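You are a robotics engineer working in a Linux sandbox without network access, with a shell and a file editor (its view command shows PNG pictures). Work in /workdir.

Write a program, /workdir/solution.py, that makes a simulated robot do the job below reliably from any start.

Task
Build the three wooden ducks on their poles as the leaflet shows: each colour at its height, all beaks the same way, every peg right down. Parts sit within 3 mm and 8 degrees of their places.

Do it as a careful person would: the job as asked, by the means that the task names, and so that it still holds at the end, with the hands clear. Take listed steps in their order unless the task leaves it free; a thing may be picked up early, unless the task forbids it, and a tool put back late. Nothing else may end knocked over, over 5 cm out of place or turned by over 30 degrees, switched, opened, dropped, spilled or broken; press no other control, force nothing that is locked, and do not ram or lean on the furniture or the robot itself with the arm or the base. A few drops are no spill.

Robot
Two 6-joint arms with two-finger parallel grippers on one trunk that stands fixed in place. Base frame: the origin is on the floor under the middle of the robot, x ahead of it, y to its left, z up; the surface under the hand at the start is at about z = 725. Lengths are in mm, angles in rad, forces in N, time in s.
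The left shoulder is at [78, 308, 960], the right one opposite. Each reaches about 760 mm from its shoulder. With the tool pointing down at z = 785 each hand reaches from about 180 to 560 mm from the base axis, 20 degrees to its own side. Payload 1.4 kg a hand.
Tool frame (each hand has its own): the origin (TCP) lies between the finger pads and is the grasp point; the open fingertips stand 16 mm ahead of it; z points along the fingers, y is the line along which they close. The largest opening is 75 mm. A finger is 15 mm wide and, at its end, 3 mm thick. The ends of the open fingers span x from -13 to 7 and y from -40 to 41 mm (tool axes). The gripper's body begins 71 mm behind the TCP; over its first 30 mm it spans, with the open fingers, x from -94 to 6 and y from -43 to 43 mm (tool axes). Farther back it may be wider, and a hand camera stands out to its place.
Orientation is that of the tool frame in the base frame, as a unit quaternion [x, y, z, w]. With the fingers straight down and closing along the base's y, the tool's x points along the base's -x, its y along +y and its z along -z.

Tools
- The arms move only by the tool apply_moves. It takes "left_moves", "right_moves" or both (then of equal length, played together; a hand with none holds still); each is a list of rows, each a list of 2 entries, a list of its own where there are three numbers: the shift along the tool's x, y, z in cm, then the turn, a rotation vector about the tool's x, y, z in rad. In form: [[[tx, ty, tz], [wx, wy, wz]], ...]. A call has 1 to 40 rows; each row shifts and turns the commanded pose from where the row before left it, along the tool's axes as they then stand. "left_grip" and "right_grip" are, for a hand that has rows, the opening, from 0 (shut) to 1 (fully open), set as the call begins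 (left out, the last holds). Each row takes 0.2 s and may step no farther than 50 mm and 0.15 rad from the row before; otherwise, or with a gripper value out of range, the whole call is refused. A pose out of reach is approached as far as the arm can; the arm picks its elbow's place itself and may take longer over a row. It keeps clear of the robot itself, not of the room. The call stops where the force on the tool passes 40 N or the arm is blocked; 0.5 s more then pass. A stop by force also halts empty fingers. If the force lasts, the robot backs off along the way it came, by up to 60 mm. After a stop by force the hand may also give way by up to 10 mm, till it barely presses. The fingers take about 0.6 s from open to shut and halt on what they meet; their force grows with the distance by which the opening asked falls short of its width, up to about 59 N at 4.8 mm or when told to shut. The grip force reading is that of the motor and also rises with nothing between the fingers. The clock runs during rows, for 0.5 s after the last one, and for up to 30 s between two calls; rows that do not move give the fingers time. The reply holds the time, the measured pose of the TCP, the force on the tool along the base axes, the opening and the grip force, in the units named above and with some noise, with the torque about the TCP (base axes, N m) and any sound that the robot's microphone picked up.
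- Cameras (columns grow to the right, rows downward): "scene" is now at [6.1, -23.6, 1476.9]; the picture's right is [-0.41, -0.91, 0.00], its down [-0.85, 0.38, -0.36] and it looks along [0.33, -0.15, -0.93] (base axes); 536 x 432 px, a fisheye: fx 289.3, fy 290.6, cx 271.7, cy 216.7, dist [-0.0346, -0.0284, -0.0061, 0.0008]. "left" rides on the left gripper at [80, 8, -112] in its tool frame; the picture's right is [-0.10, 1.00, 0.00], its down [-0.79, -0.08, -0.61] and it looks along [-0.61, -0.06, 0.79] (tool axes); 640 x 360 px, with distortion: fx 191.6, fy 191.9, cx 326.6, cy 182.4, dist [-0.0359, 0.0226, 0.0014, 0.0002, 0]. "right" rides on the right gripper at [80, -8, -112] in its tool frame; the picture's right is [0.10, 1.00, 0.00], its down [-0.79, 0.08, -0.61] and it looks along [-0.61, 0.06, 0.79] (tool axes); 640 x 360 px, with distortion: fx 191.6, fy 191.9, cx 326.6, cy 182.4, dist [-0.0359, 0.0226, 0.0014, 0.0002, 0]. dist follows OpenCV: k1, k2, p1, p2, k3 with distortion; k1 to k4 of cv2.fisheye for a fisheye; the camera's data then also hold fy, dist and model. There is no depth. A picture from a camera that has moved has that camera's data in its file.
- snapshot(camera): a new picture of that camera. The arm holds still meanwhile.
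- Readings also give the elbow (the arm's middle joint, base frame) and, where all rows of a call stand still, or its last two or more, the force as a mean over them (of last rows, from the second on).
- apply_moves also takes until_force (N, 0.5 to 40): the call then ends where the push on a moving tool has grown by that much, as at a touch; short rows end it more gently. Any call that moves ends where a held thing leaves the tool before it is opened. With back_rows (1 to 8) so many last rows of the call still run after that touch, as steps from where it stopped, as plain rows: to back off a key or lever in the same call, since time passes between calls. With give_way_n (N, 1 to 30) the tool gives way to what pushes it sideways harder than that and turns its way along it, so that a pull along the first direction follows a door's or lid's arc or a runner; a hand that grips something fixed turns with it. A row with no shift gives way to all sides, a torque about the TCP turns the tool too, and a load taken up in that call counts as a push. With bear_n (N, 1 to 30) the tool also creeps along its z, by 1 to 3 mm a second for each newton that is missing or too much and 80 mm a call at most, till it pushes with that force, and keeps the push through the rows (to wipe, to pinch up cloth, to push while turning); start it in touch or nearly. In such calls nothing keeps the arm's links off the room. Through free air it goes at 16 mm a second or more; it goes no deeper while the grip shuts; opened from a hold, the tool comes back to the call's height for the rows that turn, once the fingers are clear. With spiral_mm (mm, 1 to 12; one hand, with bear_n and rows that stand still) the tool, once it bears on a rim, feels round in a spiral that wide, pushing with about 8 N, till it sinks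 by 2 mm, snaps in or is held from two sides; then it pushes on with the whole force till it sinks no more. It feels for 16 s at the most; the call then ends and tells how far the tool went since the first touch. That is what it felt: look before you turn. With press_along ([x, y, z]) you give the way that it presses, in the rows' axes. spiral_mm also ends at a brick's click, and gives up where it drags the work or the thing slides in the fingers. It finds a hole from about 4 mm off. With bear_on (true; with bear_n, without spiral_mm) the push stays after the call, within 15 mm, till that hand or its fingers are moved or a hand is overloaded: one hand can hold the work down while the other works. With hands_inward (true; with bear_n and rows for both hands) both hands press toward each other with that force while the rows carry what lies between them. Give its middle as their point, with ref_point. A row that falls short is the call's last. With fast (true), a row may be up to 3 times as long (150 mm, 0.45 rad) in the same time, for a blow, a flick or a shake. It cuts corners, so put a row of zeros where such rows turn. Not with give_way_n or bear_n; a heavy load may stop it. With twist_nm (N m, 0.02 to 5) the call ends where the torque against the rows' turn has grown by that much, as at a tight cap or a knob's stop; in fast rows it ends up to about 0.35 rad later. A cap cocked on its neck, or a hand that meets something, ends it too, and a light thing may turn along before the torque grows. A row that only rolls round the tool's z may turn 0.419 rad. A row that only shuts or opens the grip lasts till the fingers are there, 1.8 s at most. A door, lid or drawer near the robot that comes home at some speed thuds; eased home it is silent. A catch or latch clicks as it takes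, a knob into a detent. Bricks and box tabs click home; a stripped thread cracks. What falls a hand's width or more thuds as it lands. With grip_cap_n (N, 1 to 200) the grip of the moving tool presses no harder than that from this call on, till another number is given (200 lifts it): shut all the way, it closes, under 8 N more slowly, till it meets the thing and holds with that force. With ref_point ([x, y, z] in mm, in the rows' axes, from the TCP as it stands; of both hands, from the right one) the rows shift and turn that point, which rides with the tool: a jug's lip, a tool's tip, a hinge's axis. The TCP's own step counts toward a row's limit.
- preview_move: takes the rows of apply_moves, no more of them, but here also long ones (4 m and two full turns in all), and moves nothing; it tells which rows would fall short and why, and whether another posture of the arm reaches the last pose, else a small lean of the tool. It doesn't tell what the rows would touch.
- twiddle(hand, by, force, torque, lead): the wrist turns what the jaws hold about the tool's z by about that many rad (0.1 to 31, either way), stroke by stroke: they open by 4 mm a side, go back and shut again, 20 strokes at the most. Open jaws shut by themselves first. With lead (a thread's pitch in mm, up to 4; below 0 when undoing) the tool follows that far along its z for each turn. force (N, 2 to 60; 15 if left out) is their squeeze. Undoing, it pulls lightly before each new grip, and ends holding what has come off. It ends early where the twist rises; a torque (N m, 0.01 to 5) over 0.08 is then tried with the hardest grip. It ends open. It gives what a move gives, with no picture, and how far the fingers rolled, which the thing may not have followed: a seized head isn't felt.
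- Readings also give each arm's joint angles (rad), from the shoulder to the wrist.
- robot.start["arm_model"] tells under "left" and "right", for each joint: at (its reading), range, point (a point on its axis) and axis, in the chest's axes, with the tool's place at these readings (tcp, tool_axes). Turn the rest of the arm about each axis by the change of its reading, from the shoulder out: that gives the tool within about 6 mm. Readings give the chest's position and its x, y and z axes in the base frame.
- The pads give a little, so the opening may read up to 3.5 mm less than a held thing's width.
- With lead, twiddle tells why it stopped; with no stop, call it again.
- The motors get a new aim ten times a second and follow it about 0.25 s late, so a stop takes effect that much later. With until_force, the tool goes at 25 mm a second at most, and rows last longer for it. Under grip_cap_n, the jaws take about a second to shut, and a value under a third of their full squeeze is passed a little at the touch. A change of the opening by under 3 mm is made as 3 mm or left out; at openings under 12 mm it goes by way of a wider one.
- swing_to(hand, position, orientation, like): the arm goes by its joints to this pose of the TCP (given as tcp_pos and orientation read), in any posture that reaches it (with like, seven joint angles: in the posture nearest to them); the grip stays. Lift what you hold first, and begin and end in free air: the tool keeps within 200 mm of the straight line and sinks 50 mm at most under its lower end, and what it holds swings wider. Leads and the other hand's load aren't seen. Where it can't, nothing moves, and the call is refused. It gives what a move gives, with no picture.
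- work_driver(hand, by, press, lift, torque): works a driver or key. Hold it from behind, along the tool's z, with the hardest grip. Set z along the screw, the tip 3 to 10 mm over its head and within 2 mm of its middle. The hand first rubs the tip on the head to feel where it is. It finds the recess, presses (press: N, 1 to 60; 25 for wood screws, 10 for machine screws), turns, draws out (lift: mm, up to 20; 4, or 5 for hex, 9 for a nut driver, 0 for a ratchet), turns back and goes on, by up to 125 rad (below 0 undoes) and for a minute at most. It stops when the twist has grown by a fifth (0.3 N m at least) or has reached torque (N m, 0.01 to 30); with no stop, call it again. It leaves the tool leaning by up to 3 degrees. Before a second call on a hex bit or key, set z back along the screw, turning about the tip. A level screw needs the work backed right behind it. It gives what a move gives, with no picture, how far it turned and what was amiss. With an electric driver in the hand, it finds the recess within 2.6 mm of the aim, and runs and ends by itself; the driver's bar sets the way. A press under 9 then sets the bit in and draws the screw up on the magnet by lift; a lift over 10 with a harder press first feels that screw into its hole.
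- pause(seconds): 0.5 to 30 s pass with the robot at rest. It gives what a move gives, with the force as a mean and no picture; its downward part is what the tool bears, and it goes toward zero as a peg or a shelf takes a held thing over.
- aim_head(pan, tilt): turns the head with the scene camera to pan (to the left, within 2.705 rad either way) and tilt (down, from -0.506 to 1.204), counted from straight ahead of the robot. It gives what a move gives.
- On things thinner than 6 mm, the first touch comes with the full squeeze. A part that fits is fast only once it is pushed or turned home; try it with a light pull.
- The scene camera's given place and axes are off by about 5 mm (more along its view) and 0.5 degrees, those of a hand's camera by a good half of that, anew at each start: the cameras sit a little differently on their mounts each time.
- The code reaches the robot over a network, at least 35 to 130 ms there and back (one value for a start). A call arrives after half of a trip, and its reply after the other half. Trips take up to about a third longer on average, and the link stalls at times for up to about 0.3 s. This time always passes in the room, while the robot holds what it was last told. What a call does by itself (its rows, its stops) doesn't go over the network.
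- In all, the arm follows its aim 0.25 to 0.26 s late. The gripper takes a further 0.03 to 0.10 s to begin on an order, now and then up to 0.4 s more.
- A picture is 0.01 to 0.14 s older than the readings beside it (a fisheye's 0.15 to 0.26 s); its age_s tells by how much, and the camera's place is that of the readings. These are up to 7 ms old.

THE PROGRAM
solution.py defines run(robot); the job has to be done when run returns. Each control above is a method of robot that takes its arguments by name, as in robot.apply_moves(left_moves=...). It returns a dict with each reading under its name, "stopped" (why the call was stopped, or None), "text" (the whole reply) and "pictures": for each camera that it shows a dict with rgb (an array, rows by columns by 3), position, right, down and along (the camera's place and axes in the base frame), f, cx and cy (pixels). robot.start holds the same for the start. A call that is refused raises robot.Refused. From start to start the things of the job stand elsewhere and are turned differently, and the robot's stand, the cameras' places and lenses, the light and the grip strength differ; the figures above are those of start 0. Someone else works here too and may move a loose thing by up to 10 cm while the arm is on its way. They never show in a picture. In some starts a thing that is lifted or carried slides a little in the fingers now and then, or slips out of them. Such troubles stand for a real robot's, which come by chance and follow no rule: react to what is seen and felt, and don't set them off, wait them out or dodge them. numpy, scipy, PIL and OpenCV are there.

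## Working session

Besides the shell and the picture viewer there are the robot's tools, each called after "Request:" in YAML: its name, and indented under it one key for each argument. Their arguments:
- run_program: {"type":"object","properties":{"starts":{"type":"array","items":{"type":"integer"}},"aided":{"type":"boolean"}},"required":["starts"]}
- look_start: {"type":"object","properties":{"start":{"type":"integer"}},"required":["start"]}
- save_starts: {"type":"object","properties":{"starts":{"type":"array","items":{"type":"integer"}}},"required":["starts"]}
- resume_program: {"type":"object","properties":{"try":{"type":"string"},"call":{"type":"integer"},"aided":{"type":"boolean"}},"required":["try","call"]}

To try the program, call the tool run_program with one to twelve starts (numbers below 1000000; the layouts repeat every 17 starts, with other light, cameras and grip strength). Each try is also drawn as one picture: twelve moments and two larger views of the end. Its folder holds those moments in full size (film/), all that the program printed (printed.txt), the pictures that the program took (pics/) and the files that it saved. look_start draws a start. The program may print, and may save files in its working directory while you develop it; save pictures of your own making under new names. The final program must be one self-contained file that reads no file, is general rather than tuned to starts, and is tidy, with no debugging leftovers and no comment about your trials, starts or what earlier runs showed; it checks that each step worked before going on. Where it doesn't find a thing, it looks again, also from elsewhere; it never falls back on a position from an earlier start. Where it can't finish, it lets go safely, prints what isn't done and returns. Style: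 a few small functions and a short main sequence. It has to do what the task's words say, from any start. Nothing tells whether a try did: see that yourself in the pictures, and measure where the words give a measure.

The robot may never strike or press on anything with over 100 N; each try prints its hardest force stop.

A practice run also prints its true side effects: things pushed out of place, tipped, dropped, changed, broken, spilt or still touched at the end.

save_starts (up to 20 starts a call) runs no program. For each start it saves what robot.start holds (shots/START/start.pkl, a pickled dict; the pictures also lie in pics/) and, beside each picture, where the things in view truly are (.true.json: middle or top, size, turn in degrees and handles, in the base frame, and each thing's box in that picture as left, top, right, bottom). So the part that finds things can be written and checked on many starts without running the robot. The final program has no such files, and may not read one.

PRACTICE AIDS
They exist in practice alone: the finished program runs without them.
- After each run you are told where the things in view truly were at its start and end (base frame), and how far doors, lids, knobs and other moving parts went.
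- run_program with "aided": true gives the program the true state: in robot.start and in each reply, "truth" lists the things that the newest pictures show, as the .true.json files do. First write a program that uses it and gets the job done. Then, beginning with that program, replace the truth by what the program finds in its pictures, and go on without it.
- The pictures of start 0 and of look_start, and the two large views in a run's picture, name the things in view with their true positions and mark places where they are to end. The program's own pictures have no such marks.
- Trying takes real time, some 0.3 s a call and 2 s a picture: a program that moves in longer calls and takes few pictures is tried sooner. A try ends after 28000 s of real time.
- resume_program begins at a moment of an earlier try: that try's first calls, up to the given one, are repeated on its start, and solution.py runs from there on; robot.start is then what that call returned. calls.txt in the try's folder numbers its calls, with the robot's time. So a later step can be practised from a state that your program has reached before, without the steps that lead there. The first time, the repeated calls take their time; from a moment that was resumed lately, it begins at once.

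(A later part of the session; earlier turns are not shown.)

```bash
cd /workdir; cat src/c_view.py src/d_map.py
```

```text
# ---------------------------------------------------------------- pictures

def ramp(value, low, high):
    return np.clip((value - low) / (high - low), 0, 1)


class View:
    """A picture with its lens; pose is where the camera is believed to stand, and hands what of the robot it shows."""

    def __init__(self, picture, camera=None, hands=()):
        self.camera, self.hands = camera, list(hands)
        self.image = cv2.GaussianBlur(np.asarray(picture["rgb"], np.float32), (0, 0), 0.6)
        self.pose = shift(picture["position"])
        self.pose[:3, :3] = Rotation.from_matrix(np.array([picture[k] for k in ("right", "down", "along")]).T).as_matrix()
        self.focal, self.middle = np.array([picture["f"], picture["fy"]]), np.array([picture["cx"], picture["cy"]])
        self.dist, self.fisheye = np.array(picture["dist"], float), picture["model"] == "fisheye"
        red, green, blue = np.moveaxis(cv2.GaussianBlur(self.image, (0, 0), 0.6), -1, 0)
        self.green = np.clip(np.minimum(green - red, 1.5 * (green - blue)) / (green + red + 15), -0.12, 0.06)

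    def edge_maps(self):
        """For each of eight directions, how much more edge runs that way near a pixel than all round it."""
        down, right = np.gradient(self.image, axis=(0, 1))
        normals = [(-np.sin(a), np.cos(a)) for a in np.arange(8) * np.pi / 8]
        slopes = np.array([np.linalg.norm(right * np.float32(x) + down * np.float32(y), axis=2) for x, y in normals])
        steepest, maps = slopes.max(0), []
        for slope, (x, y) in zip(slopes, normals):
            beside = [cv2.warpAffine(slope, np.array([[1, 0, k * x], [0, 1, k * y]]), slope.shape[::-1]) for k in (-1, 1)]
            ridge = np.sqrt(ramp(slope, 1.5, 14)) * (slope >= np.maximum(*beside)) * (slope > 0.94 * steepest)
            near = cv2.GaussianBlur(cv2.dilate(ridge.astype(np.float32), np.ones((3, 3))), (0, 0), 0.7)
            maps.append(near - 0.7 * cv2.blur(near, (21, 21)))
        return np.array(maps, np.float16)

    def project(self, points, pose=np.eye(4)):
        """The pixels of points that are given in a pose's frame; those behind the camera fall outside."""
        p, k = apply(inverse(self.pose) @ pose, points), self.dist
        x, y = (p[..., i] / np.maximum(p[..., 2], 1e-3) for i in (0, 1))
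        r2 = x * x + y * y + 1e-12
        if self.fisheye:
            t = np.arctan(np.sqrt(r2))
            gain = t * (1 + t ** 2 * (k[0] + t ** 2 * (k[1] + t ** 2 * (k[2] + t ** 2 * k[3])))) / np.sqrt(r2)
            return np.stack([x * gain, y * gain], -1) * self.focal + self.middle
        r2 = np.minimum(r2, 20)
        gain = 1 + r2 * (k[0] + r2 * (k[1] + r2 * k[4])) + 2 * k[2] * y + 2 * k[3] * x
        return np.stack([x * gain + k[3] * r2, y * gain + k[2] * r2], -1) * self.focal + self.middle

    def shows(self, pixels, border=3):
        return ((pixels > border) & (pixels < np.array(self.image.shape[1::-1]) - 1 - border)).all(-1)

    @staticmethod
    def sample(image, pixels):
        flat = np.clip(pixels, -10, 1000).astype(np.float32).reshape(-1, 2)
        grid = np.pad(flat, ((0, 1024 - len(flat) % 1024), (0, 0))).reshape(-1, 1024, 2)
        values = cv2.remap(image, grid, None, cv2.INTER_LINEAR, borderMode=cv2.BORDER_REPLICATE)
        return values.reshape(grid.size // 2, -1)[:len(flat)].reshape(pixels.shape[:-1] + image.shape[2:])

    def clear(self, points, blockers):
        """Which points of the room lie in the picture and behind none of the (shape, pose, margin) blockers."""
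        clear = self.shows(self.project(points))
        for shape, pose, margin in blockers:
            if clear.any():
                into = inverse(pose)
                clear[clear] = ~shape.hides(apply(into, points[clear]), apply(into, self.pose[:3, 3]), margin)
        return clear

    def find_edges(self, pixels, normals, reach):
        """How far along each normal the likeliest edge lies, and how distinct it is (0 to 1)."""
        steps = np.arange(-np.ceil(2 * reach.max()) - 2, np.ceil(2 * reach.max()) + 2.1) / 2
        line = pixels[:, None] + steps[:, None] * normals[:, None]
        beside = 0.8 * normals[:, None, ::-1] * (-1, 1)
        profile = sum(self.sample(self.image, line + k * beside) for k in (-1, 0, 1)) / 3
        slope, steps = np.linalg.norm(profile[:, 2:] - profile[:, :-2], axis=2), steps[2:-2]
        before, here, after = slope[:, :-2], slope[:, 1:-1], slope[:, 2:]
        near = (abs(steps) <= reach[:, None] + 0.25) * np.exp(-(steps / reach[:, None]) ** 2)
        merit = ((here >= after) & (here > before)) * np.sqrt(here) * near
        best = np.arange(len(pixels)), merit.argmax(1)
        a, b, c = before[best], here[best], after[best]
        offset = steps[best[1]] + np.clip((a - c) / np.minimum(a - 2 * b + c, -1e-6), -1, 1) / 4
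        return offset, (merit[best] > 0) * ramp(b, 2.5, 12.5)

    def find_felt_edges(self, pixels, normals, reach, inward):
        """The same for edges that have the felt on one side; inward is 1 where it lies against the normal."""
        steps = np.arange(-np.ceil(reach.max()) - 3, np.ceil(reach.max()) + 3.1)
        green = self.sample(self.green, pixels[:, None] + inward * steps[:, None] * normals[:, None])
        fall = ramp(np.minimum(green[:, :-6], green[:, 1:-5]), -0.01, 0.02) * (green[:, 2:-4] - green[:, 4:-2])
        best = (fall * np.exp(-0.5 * (steps[3:-3] / reach[:, None]) ** 2)).argmax(1)
        return inward * steps[3:-3][best], ramp(fall[np.arange(len(best)), best], 0.02, 0.06)


class Outline:
    """The edges of a shape that a view should show, matched with those that it does show."""

    def __init__(self, view, shape, pose, blockers):
        self.view, self.shape, self.eye = view, shape, apply(inverse(pose), view.pose[:3, 3])
        index, point, rim = shape.edges_seen(self.eye)
        clear = view.clear(apply(pose, shape.point[index]), blockers)
        self.index, self.point, self.rim = index[clear], point[clear], rim[clear]

    def match(self, pose, doubt, by_felt=False):
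        """Seeks each edge as far off as the doubt (the covariance of the pose's step) lets it lie."""
        shape, index = self.shape, self.index
        along = shape.along[index]
        probes = [0 * X, X, Y, Z, along, shape.n1[index] + shape.n2[index]]
        pixels, *moves = self.view.project(np.array([self.point + 0.01 * p for p in probes]), pose)
        *by_axis, tangent, outward = [(m - pixels) * 100 for m in moves]
        normals = unit(tangent[:, ::-1] * (-1, 1))
        normals *= np.where((normals * outward).sum(1) < 0, -1, 1)[:, None]
        pull = np.array([(m * normals).sum(1) for m in by_axis]).T
        self.rows = np.c_[pull, np.cross(self.point, pull)]
        self.reach = np.clip(1.3 + 2.5 * np.sqrt(abs((self.rows @ doubt) * self.rows).sum(1)), 0, 30)
        self.length = np.minimum(np.linalg.norm(tangent, axis=1) / 1.5, 1)
        if by_felt:
            self.offset, found = self.view.find_felt_edges(pixels, normals, self.reach + 2, 1 if shape is FELT else -1)
            self.found = found * self.rim
        else:
            self.offset, self.found = self.view.find_edges(pixels, normals, self.reach)

    def score(self):
        """The share of the edges that the picture shows in their places, the outline counting most."""
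        weight = self.length * np.where(self.rim, 1, 0.3)
        return (weight * self.found * ramp(abs(self.offset), 1.1, 0.6)).sum() / (weight.sum() + 2)

    def equations(self, step, depth_bias):
        """Six equations of unit noise for the pose's step, with outliers and the picture's biases left out."""
        noise = 0.35 + 0.25 * (self.reach - 1.3)
        miss = self.offset - self.rows @ step
        weight = self.found * self.length / (1 + (miss / (1.2 * noise)) ** 2) ** 2 / noise ** 2
        table = np.c_[self.rows, self.offset, self.rows, self.rim, self.rows[:, :3] @ (self.eye - self.shape.centre)]
        normal = table.T @ (table * weight[:, None])
        bias = np.r_[[0.12] * 3, [0.12 / self.shape.radius + 0.0005] * 3, 0.25, depth_bias + 1e-4]
        normal = normal[:7, :7] - normal[:7, 7:] @ np.linalg.solve(normal[7:, 7:] + np.diag(bias ** -2), normal[7:, :7])
        root = np.linalg.cholesky(normal[:6, :6] + 1e-5 * np.eye(6))
        return root.T, np.linalg.solve(root, normal[:6, 6])

# ---------------------------------------------------------------- what is known about the room

class Thing:
    """A rigid thing whose pose is given in the frame of its parent: the room, an arm or another thing.

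    blur: how far beyond its shape it may hide other things."""

    def __init__(self, name, shape, pose=None, parent=None, blur=-0.05):
        self.name, self.shape, self.pose, self.parent, self.blur, self.slot = name, shape, pose, parent, blur, None

    def correct(self, step):
        self.pose = self.pose @ step_pose(step)

    def locate(self, size):
        """Its pose in the room, and how that follows from the filter's state."""
        pose, follows = self.parent.locate(size) if self.parent else (np.eye(4), np.zeros((6, size)))
        pose = pose @ self.pose
        if self.slot:
            follows[:, self.slot] += adjoint(pose)
        return pose, follows

    def depth_bias(self, camera):
        """The share by which its size in a picture may mislead about its distance."""
        return 0.0

    def where(self):
        return self.parent.where() @ self.pose if self.parent else self.pose


class Belief:
    """A Kalman filter over the poses of the things and the errors of the arms and their cameras."""

    def __init__(self):
        self.cov, self.members = np.zeros((0, 0)), []

    def reset(self, member, spread, frame=np.eye(4)):
        """Enters a member, or forgets what ties it to the others."""
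        if member.slot is None:
            member.slot = slice(len(self.cov), len(self.cov) + len(spread))
            self.cov = block_diag(self.cov, np.eye(len(spread)))
            self.members.append(member)
        self.cov[member.slot], self.cov[:, member.slot] = 0, 0
        self.loosen(member, spread, frame)

    def loosen(self, member, spread, frame=np.eye(4)):
        """Adds doubt; that of a thing may be given in another frame, by its pose in the thing's own."""
        root = np.diag(spread) if len(spread) > 6 else adjoint(frame) * spread
        self.cov[member.slot, member.slot] += root @ root.T

    def fade(self, index, keep, spread):
        """Lets passing errors lose their memory."""
        self.cov[index] *= keep
        self.cov[:, index] *= keep
        self.cov[index, index] += (1 - keep ** 2) * spread ** 2

    def correct(self, change):
        for member in self.members:
            member.correct(change[member.slot])

    def seen_from(self, camera, thing):
        """A thing's pose, and how its step as seen from a camera follows from the state."""
        pose, follows = thing.locate(len(self.cov))
        return pose, adjoint(inverse(pose)) @ (follows - camera.locate(len(self.cov))[1])

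    def hang(self, thing, parent, twin=np.eye(4)):
        """Gives a thing another parent, and its frame a turn that changes nothing, keeping what is known."""
        pose, link = self.seen_from(parent, thing)
        thing.pose, thing.parent = inverse(parent.where()) @ pose @ twin, parent
        link = adjoint(inverse(twin)) @ link
        self.cov[thing.slot] = link @ self.cov
        self.cov[:, thing.slot] = self.cov @ link.T

    def copy(self):
        """The state as it is now, for restore."""
        return self.cov.copy(), [dict(vars(member)) for member in self.members]

    def restore(self, state):
        self.cov = state[0].copy()
        for member, values in zip(self.members, state[1]):
            vars(member).update(values)

    def absorb(self, views, things, solids, by_felt=False):
        """Fits the state to the edges in pictures, which the solids may hide; gives the things' outlines."""
        total, outlines, refused = np.zeros(len(self.cov)), {}, set()
        for stage, share in enumerate((1, 0.4, 0.15, 0.05, 0.01, 0, 0, 0)):
            for view in views:
                view.pose = view.camera.where()
            if stage in (0, 2, 5):
                blockers = {t: (t.shape, t.where(), t.blur) for t in solids}
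                outlines = {(v, t): Outline(v, t.shape, t.where(), v.hands + [blockers[s] for s in solids if s is not t])
                            for v in views for t in things}
            links = {(v, t): self.seen_from(v.camera, t) for (v, t), o in outlines.items() if len(o.index) > 8}
            for key, (pose, link) in links.items():
                outlines[key].match(pose, share * link @ self.cov @ link.T, by_felt)
                if stage >= 5 and not by_felt and outlines[key].score() < 0.4:
                    refused.add(key)
            used = [(outlines[v, t], link, t.depth_bias(v.camera)) for (v, t), (_, link) in links.items() if (v, t) not in refused]
            change = np.zeros(len(total))
            for _ in range(3):
                parts = [(*outline.equations(link @ change, bias), link) for outline, link, bias in used]
                rows = np.vstack([a @ link for a, _, link in parts] + [0 * total])
                gain = np.linalg.solve(rows @ self.cov @ rows.T + np.eye(len(rows)), rows @ self.cov).T
                change = gain @ (np.concatenate([b for _, b, _ in parts] + [[0]]) + rows @ total) - total
            self.correct(change)
            total += change
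        for view in views:
            view.pose = view.camera.where()
        self.cov -= (0.97 if by_felt else 1) * gain @ rows @ self.cov
        self.cov = (self.cov + self.cov.T) / 2
        return {thing: [outlines[v, t] for v, t in links if t is thing] for thing in things}


def agreement(outlines):
    """How well pictures show a thing's edges in their places (0 to 1); None where they show too little of it."""
    weights = [np.sqrt(o.length.sum()) * (o.length.sum() > 15) for o in outlines]
    return np.average([o.score() for o in outlines], weights=weights) if any(weights) else None
```

```bash
cd /workdir; cat src/e_arm.py src/f_room.py src/g_plan.py
```

```text
# ---------------------------------------------------------------- the arms

JOINT_PLAY = np.array([2.5, 2, 2, 3, 3, 3]) / 1000
JOINT_DRAG = np.array([4.5, 12.5, 8, 5, 9, 8]) / 1000
JOINT_STIFFNESS = np.array([80, 80, 80, 10, 10, 10]) * 1000


class Mishap(Exception):
    """A step did not go as it should."""


class NoWay(Mishap):
    """No way was found, and nothing has moved."""


class Arm:
    """An arm with its gripper and camera. errors: joint zeros, passing joint errors and the shoulder's step."""

    def __init__(self, robot, belief, name, side):
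        self.robot, self.belief, self.name, self.side = robot, belief, name, side
        self.errors, self.slot, self.joints = np.zeros(18), None, None
        self.aim_known, self.sag, self.sway = False, np.zeros(6), None
        self.fingers = [Thing("finger", FINGERS[s], parent=self, blur=1) for s in (-1, 1)]
        self.palm = Thing("palm", PALM, np.eye(4), self, blur=1)
        belief.reset(self, np.r_[[0.04] * 6, JOINT_PLAY, [8] * 3, [0.015] * 3])
        self.read(robot.start)
        self.aim = self.joints
        self.parking = solve_joints(side, shift(220, 480 * side, 1000) @ leaning(0.5 * side, 0))[0]
        self.camera = Thing("camera", None, inverse(self.pose) @ View(robot.start["pictures"][name]).pose, self)
        belief.reset(self.camera, [2.2, 2.2, 4, 0.005, 0.005, 0.005])

    def read(self, reply):
        self.pose = shift(reply[self.name + "_tcp_pos"])
        self.pose[:3, :3] = Rotation.from_quat(reply[self.name + "_orientation"]).as_matrix()
        self.width, self.force = reply[self.name + "_width"], np.array(reply[self.name + "_ft_force"])
        for finger, side in zip(self.fingers, (-1, 1)):
            finger.pose = shift(0, side * self.width / 2, 0)
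        before, self.joints = self.joints, solve_joints(self.side, self.pose)[0]
        if before is not None:
            keep = 0.97 * np.exp(-2 * np.linalg.norm(self.joints - before))
            self.errors[6:12] *= keep
            for j in range(6):
                self.belief.fade(self.slot.start + 6 + j, keep, JOINT_PLAY[j])

    def correct(self, change):
        self.errors = self.errors + change

    def mounting(self):
        return shift(shoulder(self.side)) @ step_pose(self.errors[12:]) @ shift(-shoulder(self.side))

    def true_joints(self):
        return self.joints + self.errors[:6] + self.errors[6:12]

    def where(self):
        """The tool's true pose."""
        return self.mounting() @ tool_pose(self.side, self.true_joints())

    def locate(self, size):
        by_joint = adjoint(self.mounting()) @ joint_jacobian(self.side, self.true_joints())
        follows = np.zeros((6, size))
        follows[:, self.slot] = np.c_[by_joint, by_joint, adjoint(shift(shoulder(self.side)))]
        return self.where(), follows

    def joints_for(self, pose):
        """The joint readings at which the tool truly has a pose, and the room left to the nearest limit."""
        q, room = solve_joints(self.side, inverse(self.mounting()) @ pose)
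        q = q - self.errors[:6] - self.errors[6:12]
        return q, np.minimum(room, np.minimum(q - JOINT_LOW, JOINT_HIGH - q).min(-1))

    def swing(self, joints):
        """Goes through free air to joint angles and so makes the robot's aim known."""
        pose = tool_pose(self.side, joints)
        self.read(self.robot.swing_to(hand=self.name, position=pose[:3, 3].tolist(),
                                      orientation=Rotation.from_matrix(pose[:3, :3]).as_quat().tolist()))
        self.aim, self.aim_known = joints, True

    def play(self, path, opening=None, **options):
        """Sends the aim through joint angles, in as many rows as that takes."""
        aims = [self.aim]
        for joints in path:
            joints = np.clip(joints, JOINT_LOW + 0.005, JOINT_HIGH - 0.005)
            for count in itertools.count(1):
                leg = np.linspace(aims[-1], joints, count + 1)
                poses = tool_pose(self.side, leg)
                steps = np.array([step_between(a, b) for a, b in zip(poses, poses[1:])]).reshape(-1, 2, 3)
                if (np.linalg.norm(steps, axis=2) < (30, 0.13)).all():
                    break
            aims += list(leg[1:])
        poses = tool_pose(self.side, aims)
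        rows = [(step_between(a, b).reshape(2, 3) * [[0.1], [1]]).tolist() for a, b in zip(poses, poses[1:])]
        if opening is not None:
            options[self.name + "_grip"] = float(np.clip(opening / 75, 0, 1))
        for first in range(0, len(rows), 40):
            reply = self.robot.apply_moves(**{self.name + "_moves": rows[first:first + 40]}, **options)
            self.read(reply)
            if reply["stopped"]:
                self.aim, self.aim_known = self.joints, False
                raise Mishap(f"the {self.name} arm was stopped: {reply['stopped']}")
        self.aim = aims[-1]

    def glide(self, pose, pace=6.0):
        """Goes straight to a true pose, pace mm a row, to within a few mm."""
        start = self.where()
        step = step_between(start, pose)
        count = int(np.ceil(max(np.linalg.norm(step[:3]), 150 * np.linalg.norm(step[3:]), 1) / pace))
        path = self.joints_for(np.array([start @ step_pose(step * k / count) for k in range(count + 1)]))[0]
        lead = self.sag + JOINT_DRAG * np.clip((path[-1] - path[0]) / 0.004, -1, 1)
        self.play(list(path[1:] + lead) + [path[-1] + lead])

    def run_up(self, pose, back):
        """The change of the joints that shifts the tool from a pose by a vector."""
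        return np.subtract(*self.joints_for(np.array([shift(back) @ pose, pose]))[0])

    def stroke(self, pose, run_up, learn=1.0):
        """Comes to a true pose with a run-up, alike each time, so that friction and weight always hold back
        the same angles; the aim is led by what they held back before."""
        goal = self.joints_for(pose)[0]
        if self.sway is None:
            self.sway = np.where(run_up > 0, 1, -1)
        end = goal + self.sag - self.sway * JOINT_DRAG
        self.play([end + run_up] * 2 + [end + 1.6 * run_up + 0.02 * self.sway] * 2 + [end + run_up] * 2
                  + [end + run_up * share for share in (0.8, 0.6, 0.4, 0.25, 0.1, 0, 0)])
        self.sag = np.clip(self.sag + learn * (goal - self.joints), -0.04, 0.04)

    def give(self, point):
        """The lead of the soft joints by which a point of the hand presses straight down with 1 N, and how far
        that lead moves the point in free air."""
        jacobian = joint_jacobian(self.side, self.true_joints())
        at_point = jacobian[:3] + np.cross(jacobian[3:].T, point).T
        lead = -at_point[2] / JOINT_STIFFNESS
        return lead, at_point @ lead

    def lean_on(self, lead):
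        """Slowly adds a lead to the aim; the joints that needn't turn stay stuck where they are."""
        self.play(self.aim + np.minimum(np.arange(1, 7) / 5, 1)[:, None] * lead)

    def stir(self, pose, lead, radius, turns=1):
        """Aims at a true pose with a lead and circles round it, which frees what friction holds."""
        share = np.linspace(0, 1, 8 * turns + 4)[1:, None]
        angle = (2 * turns + 0.75) * np.pi * share
        circles = radius * ramp(share, -0.1, 0.25) * ramp(share, 1, 0.85) * (np.cos(angle) * X + np.sin(angle) * Y)
        path = self.joints_for(shift(circles) @ pose)[0]
        drag = JOINT_DRAG * np.clip(np.gradient(path, axis=0) / 0.002, -1, 1) * (share < 1)
        rest = ramp(share, 0.5, 0) * (self.aim - path[-1] - self.sag - lead)
        self.play(path + self.sag + lead + drag + rest)

    def grip(self, opening, **options):
        self.play([self.aim] * 3, opening, **options)

    def photograph(self):
        return View(self.robot.snapshot(camera=self.name)["pictures"][self.name], self.camera)

# ---------------------------------------------------------------- keeping clear

def hand_balls(side, opening):
    """Balls (x, y, z, radius) that cover the gripper and its camera, in the tool's frame."""
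    heights, backs, thicknesses = np.array([(-z, xs[0], ys[1]) for z, xs, ys in FINGER_SECTIONS] + [(62, -90, 24)]).T
    balls = []
    for z in (14, 10, 5, -1, -8, -16, -25, -35, -46, -58):
        back, r = np.interp(-z, heights, backs), np.interp(-z, heights, thicknesses) / 2
        for x in np.linspace(back + r, 6.5 - r, 2 + int((6.5 - back) / (2.5 * r + 5))):
            balls += [(x, s * (opening / 2 + r), z, 1.15 * r) for s in (-1, 1)]
    balls += [(x, y, -76, 17) for x in (-80, -56, -32, -8) for y in (-30, -10, 10, 30)]
    balls += [(-44, 0, z, 35) for z in (-110, -140, -166)]
    return np.array(balls + [(x, 0, -125, 11) for x in (0, 18, 36, 54)] + [(83, 8 * side, -116, 21)])


def shape_balls(shape, pose):
    """Balls that cover a long shape, in the frame that its pose is given in."""
    size = shape.high - shape.low
    reach = np.eye(3)[size.argmax()] * (size.max() - size.min()) / 2
    middles = apply(pose, np.linspace(shape.centre - reach, shape.centre + reach, 2 + int(size.max() / 12)))
    return np.c_[middles, np.full(len(middles), np.median(size) / 2 + 1)]


def robot_balls(arm, joints, carried):
    """The middles (for each posture) and radii of balls that cover an arm with the balls that its tool carries."""
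    frames = [arm.mounting() @ f for f in link_frames(arm.side, joints + arm.errors[:6])]
    elbow, knuckle, wrist = (frames[k][..., None, :3, 3] for k in (2, 3, 4))
    links = [elbow + (knuckle - elbow) * k / 5 for k in range(6)] + [(knuckle + wrist) / 2]
    return np.concatenate([apply(frames[-1], carried[:, :3])] + links, -2), np.r_[carried[:, 3], [42] * len(links)]


class Obstacles:
    """The table with the board, boxes round the things on them, and the balls that cover the other arm."""

    def __init__(self, board, things, balls=None):
        self.balls = balls
        self.board, *self.boxes = [(inverse(pose), p.min(0), p.max(0), apply(pose, box(*zip(p.min(0), p.max(0)))))
                                   for pose, shape in [(board, BOARD)] + [(t.where(), t.shape) for t in things]
                                   for p in shape.pieces]

    def gaps(self, middles, radii, enough=30):
        """For each set of balls, its narrowest gap to the ground and that to the things."""
        size, flat = middles.shape[:-1], middles.reshape(-1, 3)
        radii = np.broadcast_to(radii, size).reshape(-1)
        lows, highs = flat - (radii + enough)[:, None], flat + (radii + enough)[:, None]
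        ground, things = np.minimum(flat[:, 2] - TABLE_Z - radii, enough), np.full(len(flat), float(enough))
        for gaps, (into, low, high, corners) in [(ground, self.board)] + [(things, b) for b in self.boxes]:
            near = np.flatnonzero(lows[:, 2] < corners[:, 2].max())
            near = near[((lows[near] < corners.max(0)) & (highs[near] > corners.min(0))).all(1)]
            local = apply(into, flat[near])
            outside = np.maximum(np.maximum(low - local, local - high), 0)
            gaps[near] = np.minimum(gaps[near], np.linalg.norm(outside, axis=1) - radii[near])
        if self.balls is not None:
            others, sizes = self.balls
            near = np.flatnonzero(((lows < others.max(0) + sizes.max()) & (highs > others.min(0) - sizes.max())).all(1))
            things[near] = np.minimum(things[near], (cdist(flat[near], others) - sizes).min(1) - radii[near])
        return ground.reshape(size).min(-1), things.reshape(size).min(-1)

# ---------------------------------------------------------------- how parts are gripped and passed on

def degrees(*limits):
    return np.radians(np.arange(*limits))


def grips(centre, closing, down, angles, depth, width, cost=0.0):
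    """Tool poses in a part's frame, either way round, whose fingertips reach depth beyond a centre."""
    rows = []
    for angle, way in itertools.product(angles, (1, -1)):
        along = turn(closing, angle)[:3, :3] @ down
        pose = shift(centre + (depth - FINGERTIP) * along)
        pose[:3, :3] = np.c_[np.cross(way * closing, along), way * closing, along]
        rows.append((pose, width, cost))
    return rows


class Kind:
    """A sort of part, with its frame in its lower joint.

    peg: how deep that joint is; socket: where the next part sits on it; rests: how it may be laid down;
    skews: how far it may be rolled as it is gripped or laid down; twins: the turns that change nothing."""

    def __init__(self, shape, peg, socket, grip_rows, rests, skews=(0.0,), twins=(np.eye(4),)):
        self.shape, self.peg, self.socket, self.rests = shape, peg, shift(socket), np.array(rests)
        self.skews, self.twins = np.array(skews), np.array(twins)
        self.grips, self.widths, self.costs = (np.array(column) for column in zip(*grip_rows))

    def skewed(self, poses):
        """The poses, each rolled about the part's long axis by each of the skews."""
        return poses[:, None] @ shift(self.shape.centre) @ turn(X, self.skews) @ shift(-self.shape.centre)

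    def lowered(self, poses, level):
        """The poses, moved up or down till the part's lowest corner is at a level."""
        return shift((level - apply(poses, self.shape.corners)[..., 2].min(-1))[..., None] * Z) @ poses


def rod_kind(diameter, length, peg, grip_height, rest):
    top = length - 2 * peg
    flips = np.eye(4), shift(0, 0, top) @ turn(X, np.pi)
    rows = [(flip @ shift(0, 0, grip_height) @ leaning(yaw, lean) @ shift(0, 0, depth - FINGERTIP), diameter,
             min(abs(lean - 0.8), 1) + (7 - depth) / 20)
            for flip in flips for yaw in degrees(0, 360, 15) for depth in (7, 1.5)
            for lean in np.radians((-50, -35, 15, 25, 35, 45, 55, 65, 75))]
    twins = [flip @ quarter for flip in flips for quarter in turn(Z, degrees(0, 360, 90))]
    return Kind(rod_shape(diameter, length, peg), peg, top * Z, rows, [rest], twins=twins)


UPRIGHT, ON_LEFT, ON_RIGHT = turn(X, (0, -np.pi / 2, np.pi / 2))
BODY_GRIPS = ([row for x, z, cost in ((0, 12, 0), (0, 15, 0.1), (-16, 12, 0.3), (18, 12, 0.3))
               for row in grips(np.array([x, 0, z]), Y, -Z, degrees(-50, 51, 10), 6, 21.8, cost)]
              + [row for way in (Y, -Y) for row in grips(np.array([21, 0, 11.65]), Z, way, degrees(-40, 41, 10), 5, 23.3)])
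HEAD_GRIPS = (grips(np.array([0, 0, 10.5]), Y, -Z, degrees(-50, 51, 10), 5, 17.8)
              + grips(np.array([8.1, 0, 9]), X, -Z, degrees(-130, 131, 10), 4, 44.2, 0.2))
KINDS = {"body": Kind(BODY, POLE_PEG, NECK_HOLE, BODY_GRIPS, [UPRIGHT, ON_LEFT, ON_RIGHT], degrees(-30, 31, 15)),
         "head": Kind(HEAD, NECK_PEG, 0 * Z, HEAD_GRIPS, [UPRIGHT], degrees(-30, 31, 15)),
         "neck": rod_kind(14, 56, NECK_PEG, 21, UPRIGHT),
         **{name: rod_kind(16, length, POLE_PEG, length - 40, ON_LEFT)
            for name, length in (("short pole", 94), ("middle pole", 124), ("long pole", 154))}}
PICK_MARGIN, SKEW_MARGIN, RELEASE_MARGIN = 18.0, 30.0, 12.0
APPROACH, HOVER = 45.0, 25.0
CAMERA_SIGHT = np.array([-0.55, 0, 0.835])


def backed_off(tools, distance):
    """Tool poses drawn back from a grip: upward, as far as the fingers' planes allow."""
    closing = tools[..., :3, 1]
    return shift(distance * unit(Z - closing * closing[..., 2:] - 0.25 * tools[..., :3, 2])) @ tools


def tool_costs(arm, tools, openings, obstacles, rise=0.0):
    """How awkward it is to have the tool at poses, to come down by rise to them and to back off; inf where it can't."""
    table = np.c_[tools.reshape(-1, 16), np.broadcast_to(openings, tools.shape[:-2]).reshape(-1)]
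    _, first, back = np.unique(table.round(3) @ np.sqrt(np.arange(2, 19)), return_index=True, return_inverse=True)
    shape, tools, openings = tools.shape[:-2], table[first, :16].reshape(-1, 4, 4), table[first, 16]
    costs = np.full(len(tools), np.inf)
    for opening in np.unique(openings):
        index, balls = np.flatnonzero(openings == opening), hand_balls(arm.side, opening)
        index = index[(tools[index, 2, None, :3] @ balls[:, :3].T)[:, 0].min(1) + tools[index, 2, 3] > TABLE_Z]
        worst = np.zeros(len(index))
        for move in (lambda t: t, lambda t: backed_off(t, APPROACH), lambda t: shift(0, 0, rise) @ t)[:2 + (rise > 0)]:
            if len(index):
                joints, room = arm.joints_for(move(tools[index]))
                index, worst, joints, room = (a[room > 0.04] for a in (index, worst, joints, room))
            if len(index):
                ground, gap = obstacles.gaps(*robot_balls(arm, joints, balls))
                worst = np.maximum(worst, 1.5 * ramp(room, 0.3, 0.04) ** 2 + 1.5 * ramp(gap, 16, 2) ** 2 + ramp(ground, 2, 0))
                index, worst = (a[(gap > 2) & (ground > 0)] for a in (index, worst))
        costs[index] = worst
    return costs[back].reshape(shape)


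class Plan:
    """The ways by which a part of a kind can reach its seat: straight, or laid down and gripped anew on the way.

    stops are poses to which a held part may be taken, and values what is left to do from each."""

    def __init__(self, arms, kind, seat, obstacles):
        self.arms, self.kind, self.obstacles = arms, kind, obstacles
        self.stops = shift(0, 0, kind.peg / 2) @ seat @ kind.twins
        self.values, self.rests = np.zeros(len(kind.twins)), [None] * len(kind.twins)
        self.held = {arm: self.stop_costs(arm, kind.grips, kind.widths).min(0) + kind.costs for arm in arms}

    def stop_costs(self, arm, grip_poses, widths, first=0):
        """What is left to do, for each stop from the first on and each grip, if the held part is taken there."""
        tools, seats = self.stops[first:, None] @ grip_poses, max(len(self.kind.twins) - first, 0)
        sight = tools[:seats, :, :3, :3] @ CAMERA_SIGHT
        at_seats = (tool_costs(arm, tools[:seats], widths + 1, self.obstacles, HOVER + self.kind.peg / 2)
                    + 0.7 * sight[..., 1] ** 2 + sight[..., 2] ** 2)
        return np.r_[at_seats, tool_costs(arm, tools[seats:], widths + 1, self.obstacles)] + self.values[first:, None]

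    def pick_costs(self, arm, poses, obstacles, skews):
        """What is left to do, for each pose of a lying part, skew and grip."""
        kind, useful = self.kind, np.isfinite(self.held[arm])
        tools = kind.skewed(poses)[:, skews, None] @ kind.grips[useful]
        skew = abs(kind.skews[skews, None])
        costs = np.full(tools.shape[:2] + useful.shape, np.inf)
        costs[..., useful] = (tool_costs(arm, tools, kind.widths[useful] + PICK_MARGIN + SKEW_MARGIN * skew, obstacles)
                              + self.held[arm][useful] + 3 * skew + 2 * abs(tools[..., 2, 1]))
        return costs

    def best_pick(self, pose, obstacles):
        """The cost, arm, skew and grip of the best way to take up a part."""
        costs = np.array([self.pick_costs(arm, pose[None], obstacles, slice(None))[0] for arm in self.arms])
        arm, skew, grip = np.unravel_index(costs.argmin(), costs.shape)
        return costs.min(), self.arms[arm], skew, grip

    def extend(self, rests):
        """Adds the best of these resting poses as stops on the way."""
        kind, first = self.kind, len(self.stops)
        values = 1.5 + np.min([self.pick_costs(arm, rests, self.obstacles, kind.skews == 0).min((1, 2))
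                               for arm in self.arms], 0)
        best = [k for k in np.argsort(values)[:7000 // len(kind.grips)] if np.isfinite(values[k])]
        if best:
            self.stops = np.vstack([self.stops, *kind.lowered(kind.skewed(rests[best]), FELT_Z + 2)])
            self.values = np.r_[self.values, (values[best, None] + abs(kind.skews)).reshape(-1)]
            self.rests += [rests[k] for k in best for _ in kind.skews]
            for arm in self.arms:
                self.held[arm] = np.minimum(self.held[arm], self.stop_costs(arm, kind.grips, kind.widths, first).min(0) + kind.costs)


def free_rests(kind, board, obstacles, rng):
    """Random resting poses on the front of the felt, with room round them."""
    count = 70000 // len(kind.grips)
    places = shift(rng.uniform((-130, -380, 0), (0, 380, 0), (count, 3))) @ turn(Z, rng.uniform(-np.pi, np.pi, count))
    poses = board @ places @ kind.rests[rng.integers(len(kind.rests), size=count)] @ shift(-kind.shape.centre)
    poses = kind.lowered(poses, FELT_Z)
    balls = shape_balls(kind.shape, np.eye(4))
    middles = apply(poses, balls[:, :3])
    inside = (abs(apply(inverse(board), middles)[..., :2]) < (125, 385)).all((1, 2))
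    return poses[inside & (obstacles.gaps(middles, balls[:, 3])[1] > 18)]


def lookouts(arm, point, eyes, steep, obstacles, screens, rng, count=4000):
    """Postures, best first, from which an arm's camera sees a point, steeply or not, from another side than the eyes."""
    limits = ((-2.4, 0.6, 230), (2.4, 1.35, 380)) if steep else ((-2.4, 0.1, 160), (2.4, 0.6, 330))
    bearing, pitch, distance = rng.uniform(*limits, (count, 3)).T
    sight = np.c_[np.cos(bearing) * np.cos(pitch), np.sin(bearing) * np.cos(pitch), -np.sin(pitch)]
    tools = leaning(bearing + rng.uniform(-0.8, 0.8, count), rng.uniform(1.05, 1.4, count) - pitch)
    tools = shift(point - sight * distance[:, None] - tools[:, :3, :3] @ arm.camera.pose[:3, 3]) @ tools
    right, down, ahead = apply(inverse(tools @ arm.camera.pose), point[None])[:, 0].T
    joints, room = arm.joints_for(tools)
    costs = (2 * np.max([0 * pitch] + [(sight @ unit(point - eye)) ** 2 for eye in eyes], 0) + distance / 150
             + (right / ahead) ** 2 * (3 if steep else 0.5) + abs(pitch - 0.9 * steep) / 2)
    usable = (room > 0.1) & (tools[:, 0, 3] > 200) & (abs(down / ahead + 0.35) < 0.25)
    for k in [k for k in np.argsort(costs) if usable[k]][:700]:
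        line = point - sight[k] * np.arange(30, distance[k], 10)[:, None]
        if (screens.gaps(line, 5)[1] > 0
                and min(obstacles.gaps(*robot_balls(arm, joints[k], hand_balls(arm.side, arm.width)))) > 25):
            yield joints[k]


def find_route(arm, goal, balls, obstacles, rng):
    """Postures from the arm's own to a goal, with straight legs between them that keep clear of everything."""
    ends = np.array([arm.joints, goal])
    end_balls, radii = robot_balls(arm, ends, balls)
    end_gaps = np.minimum(*obstacles.gaps(end_balls, radii))

    @functools.lru_cache(None)
    def clear(a, b):
        leg = np.linspace(nodes[a], nodes[b], 2 + int(abs(nodes[a] - nodes[b]).max() / 0.03))
        middles = robot_balls(arm, leg, balls)[0]
        away = np.linalg.norm(middles[:, None] - end_balls, axis=-1).max(-1)
        return (np.minimum(*obstacles.gaps(middles, radii)) > np.minimum(25, (end_gaps - 2 + 0.15 * away).min(1))).all()

    nodes, near = list(ends), ([0], [1])
    for spread in (0, 0.1, 0.25, 0.5):
        for end, numbers in zip(ends, near):
            pose = tool_pose(arm.side, end)
            inward = unit((shoulder(arm.side) - pose[:3, 3]) * (1, 1, 0))
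            for up, back in ((40, 0), (90, 0), (150, 0), (220, 0), (20, 70), (80, 70), (160, 70), (80, 150), (200, 150)):
                joints, room = solve_joints(arm.side, shift(up * Z + back * inward) @ pose)
                joints = joints + rng.normal(0, spread, 6)
                if room > -0.3 and tool_pose(arm.side, joints)[0, 3] > 180:
                    numbers.append(len(nodes))
                    nodes.append(np.clip(joints, JOINT_LOW + 0.05, JOINT_HIGH - 0.05))
        routes = sorted(([0, a, b, 1] for a in near[0] for b in near[1]),
                        key=lambda r: np.linalg.norm(np.diff([nodes[k] for k in r], axis=0), axis=1).sum())
        for _, a, b, _ in routes:
            if clear(0, a) and clear(b, 1) and clear(a, b):
                return [nodes[k] for k in dict.fromkeys((0, a, b, 1))][1:]
    raise NoWay(f"the {arm.name} arm finds no clear way")
```

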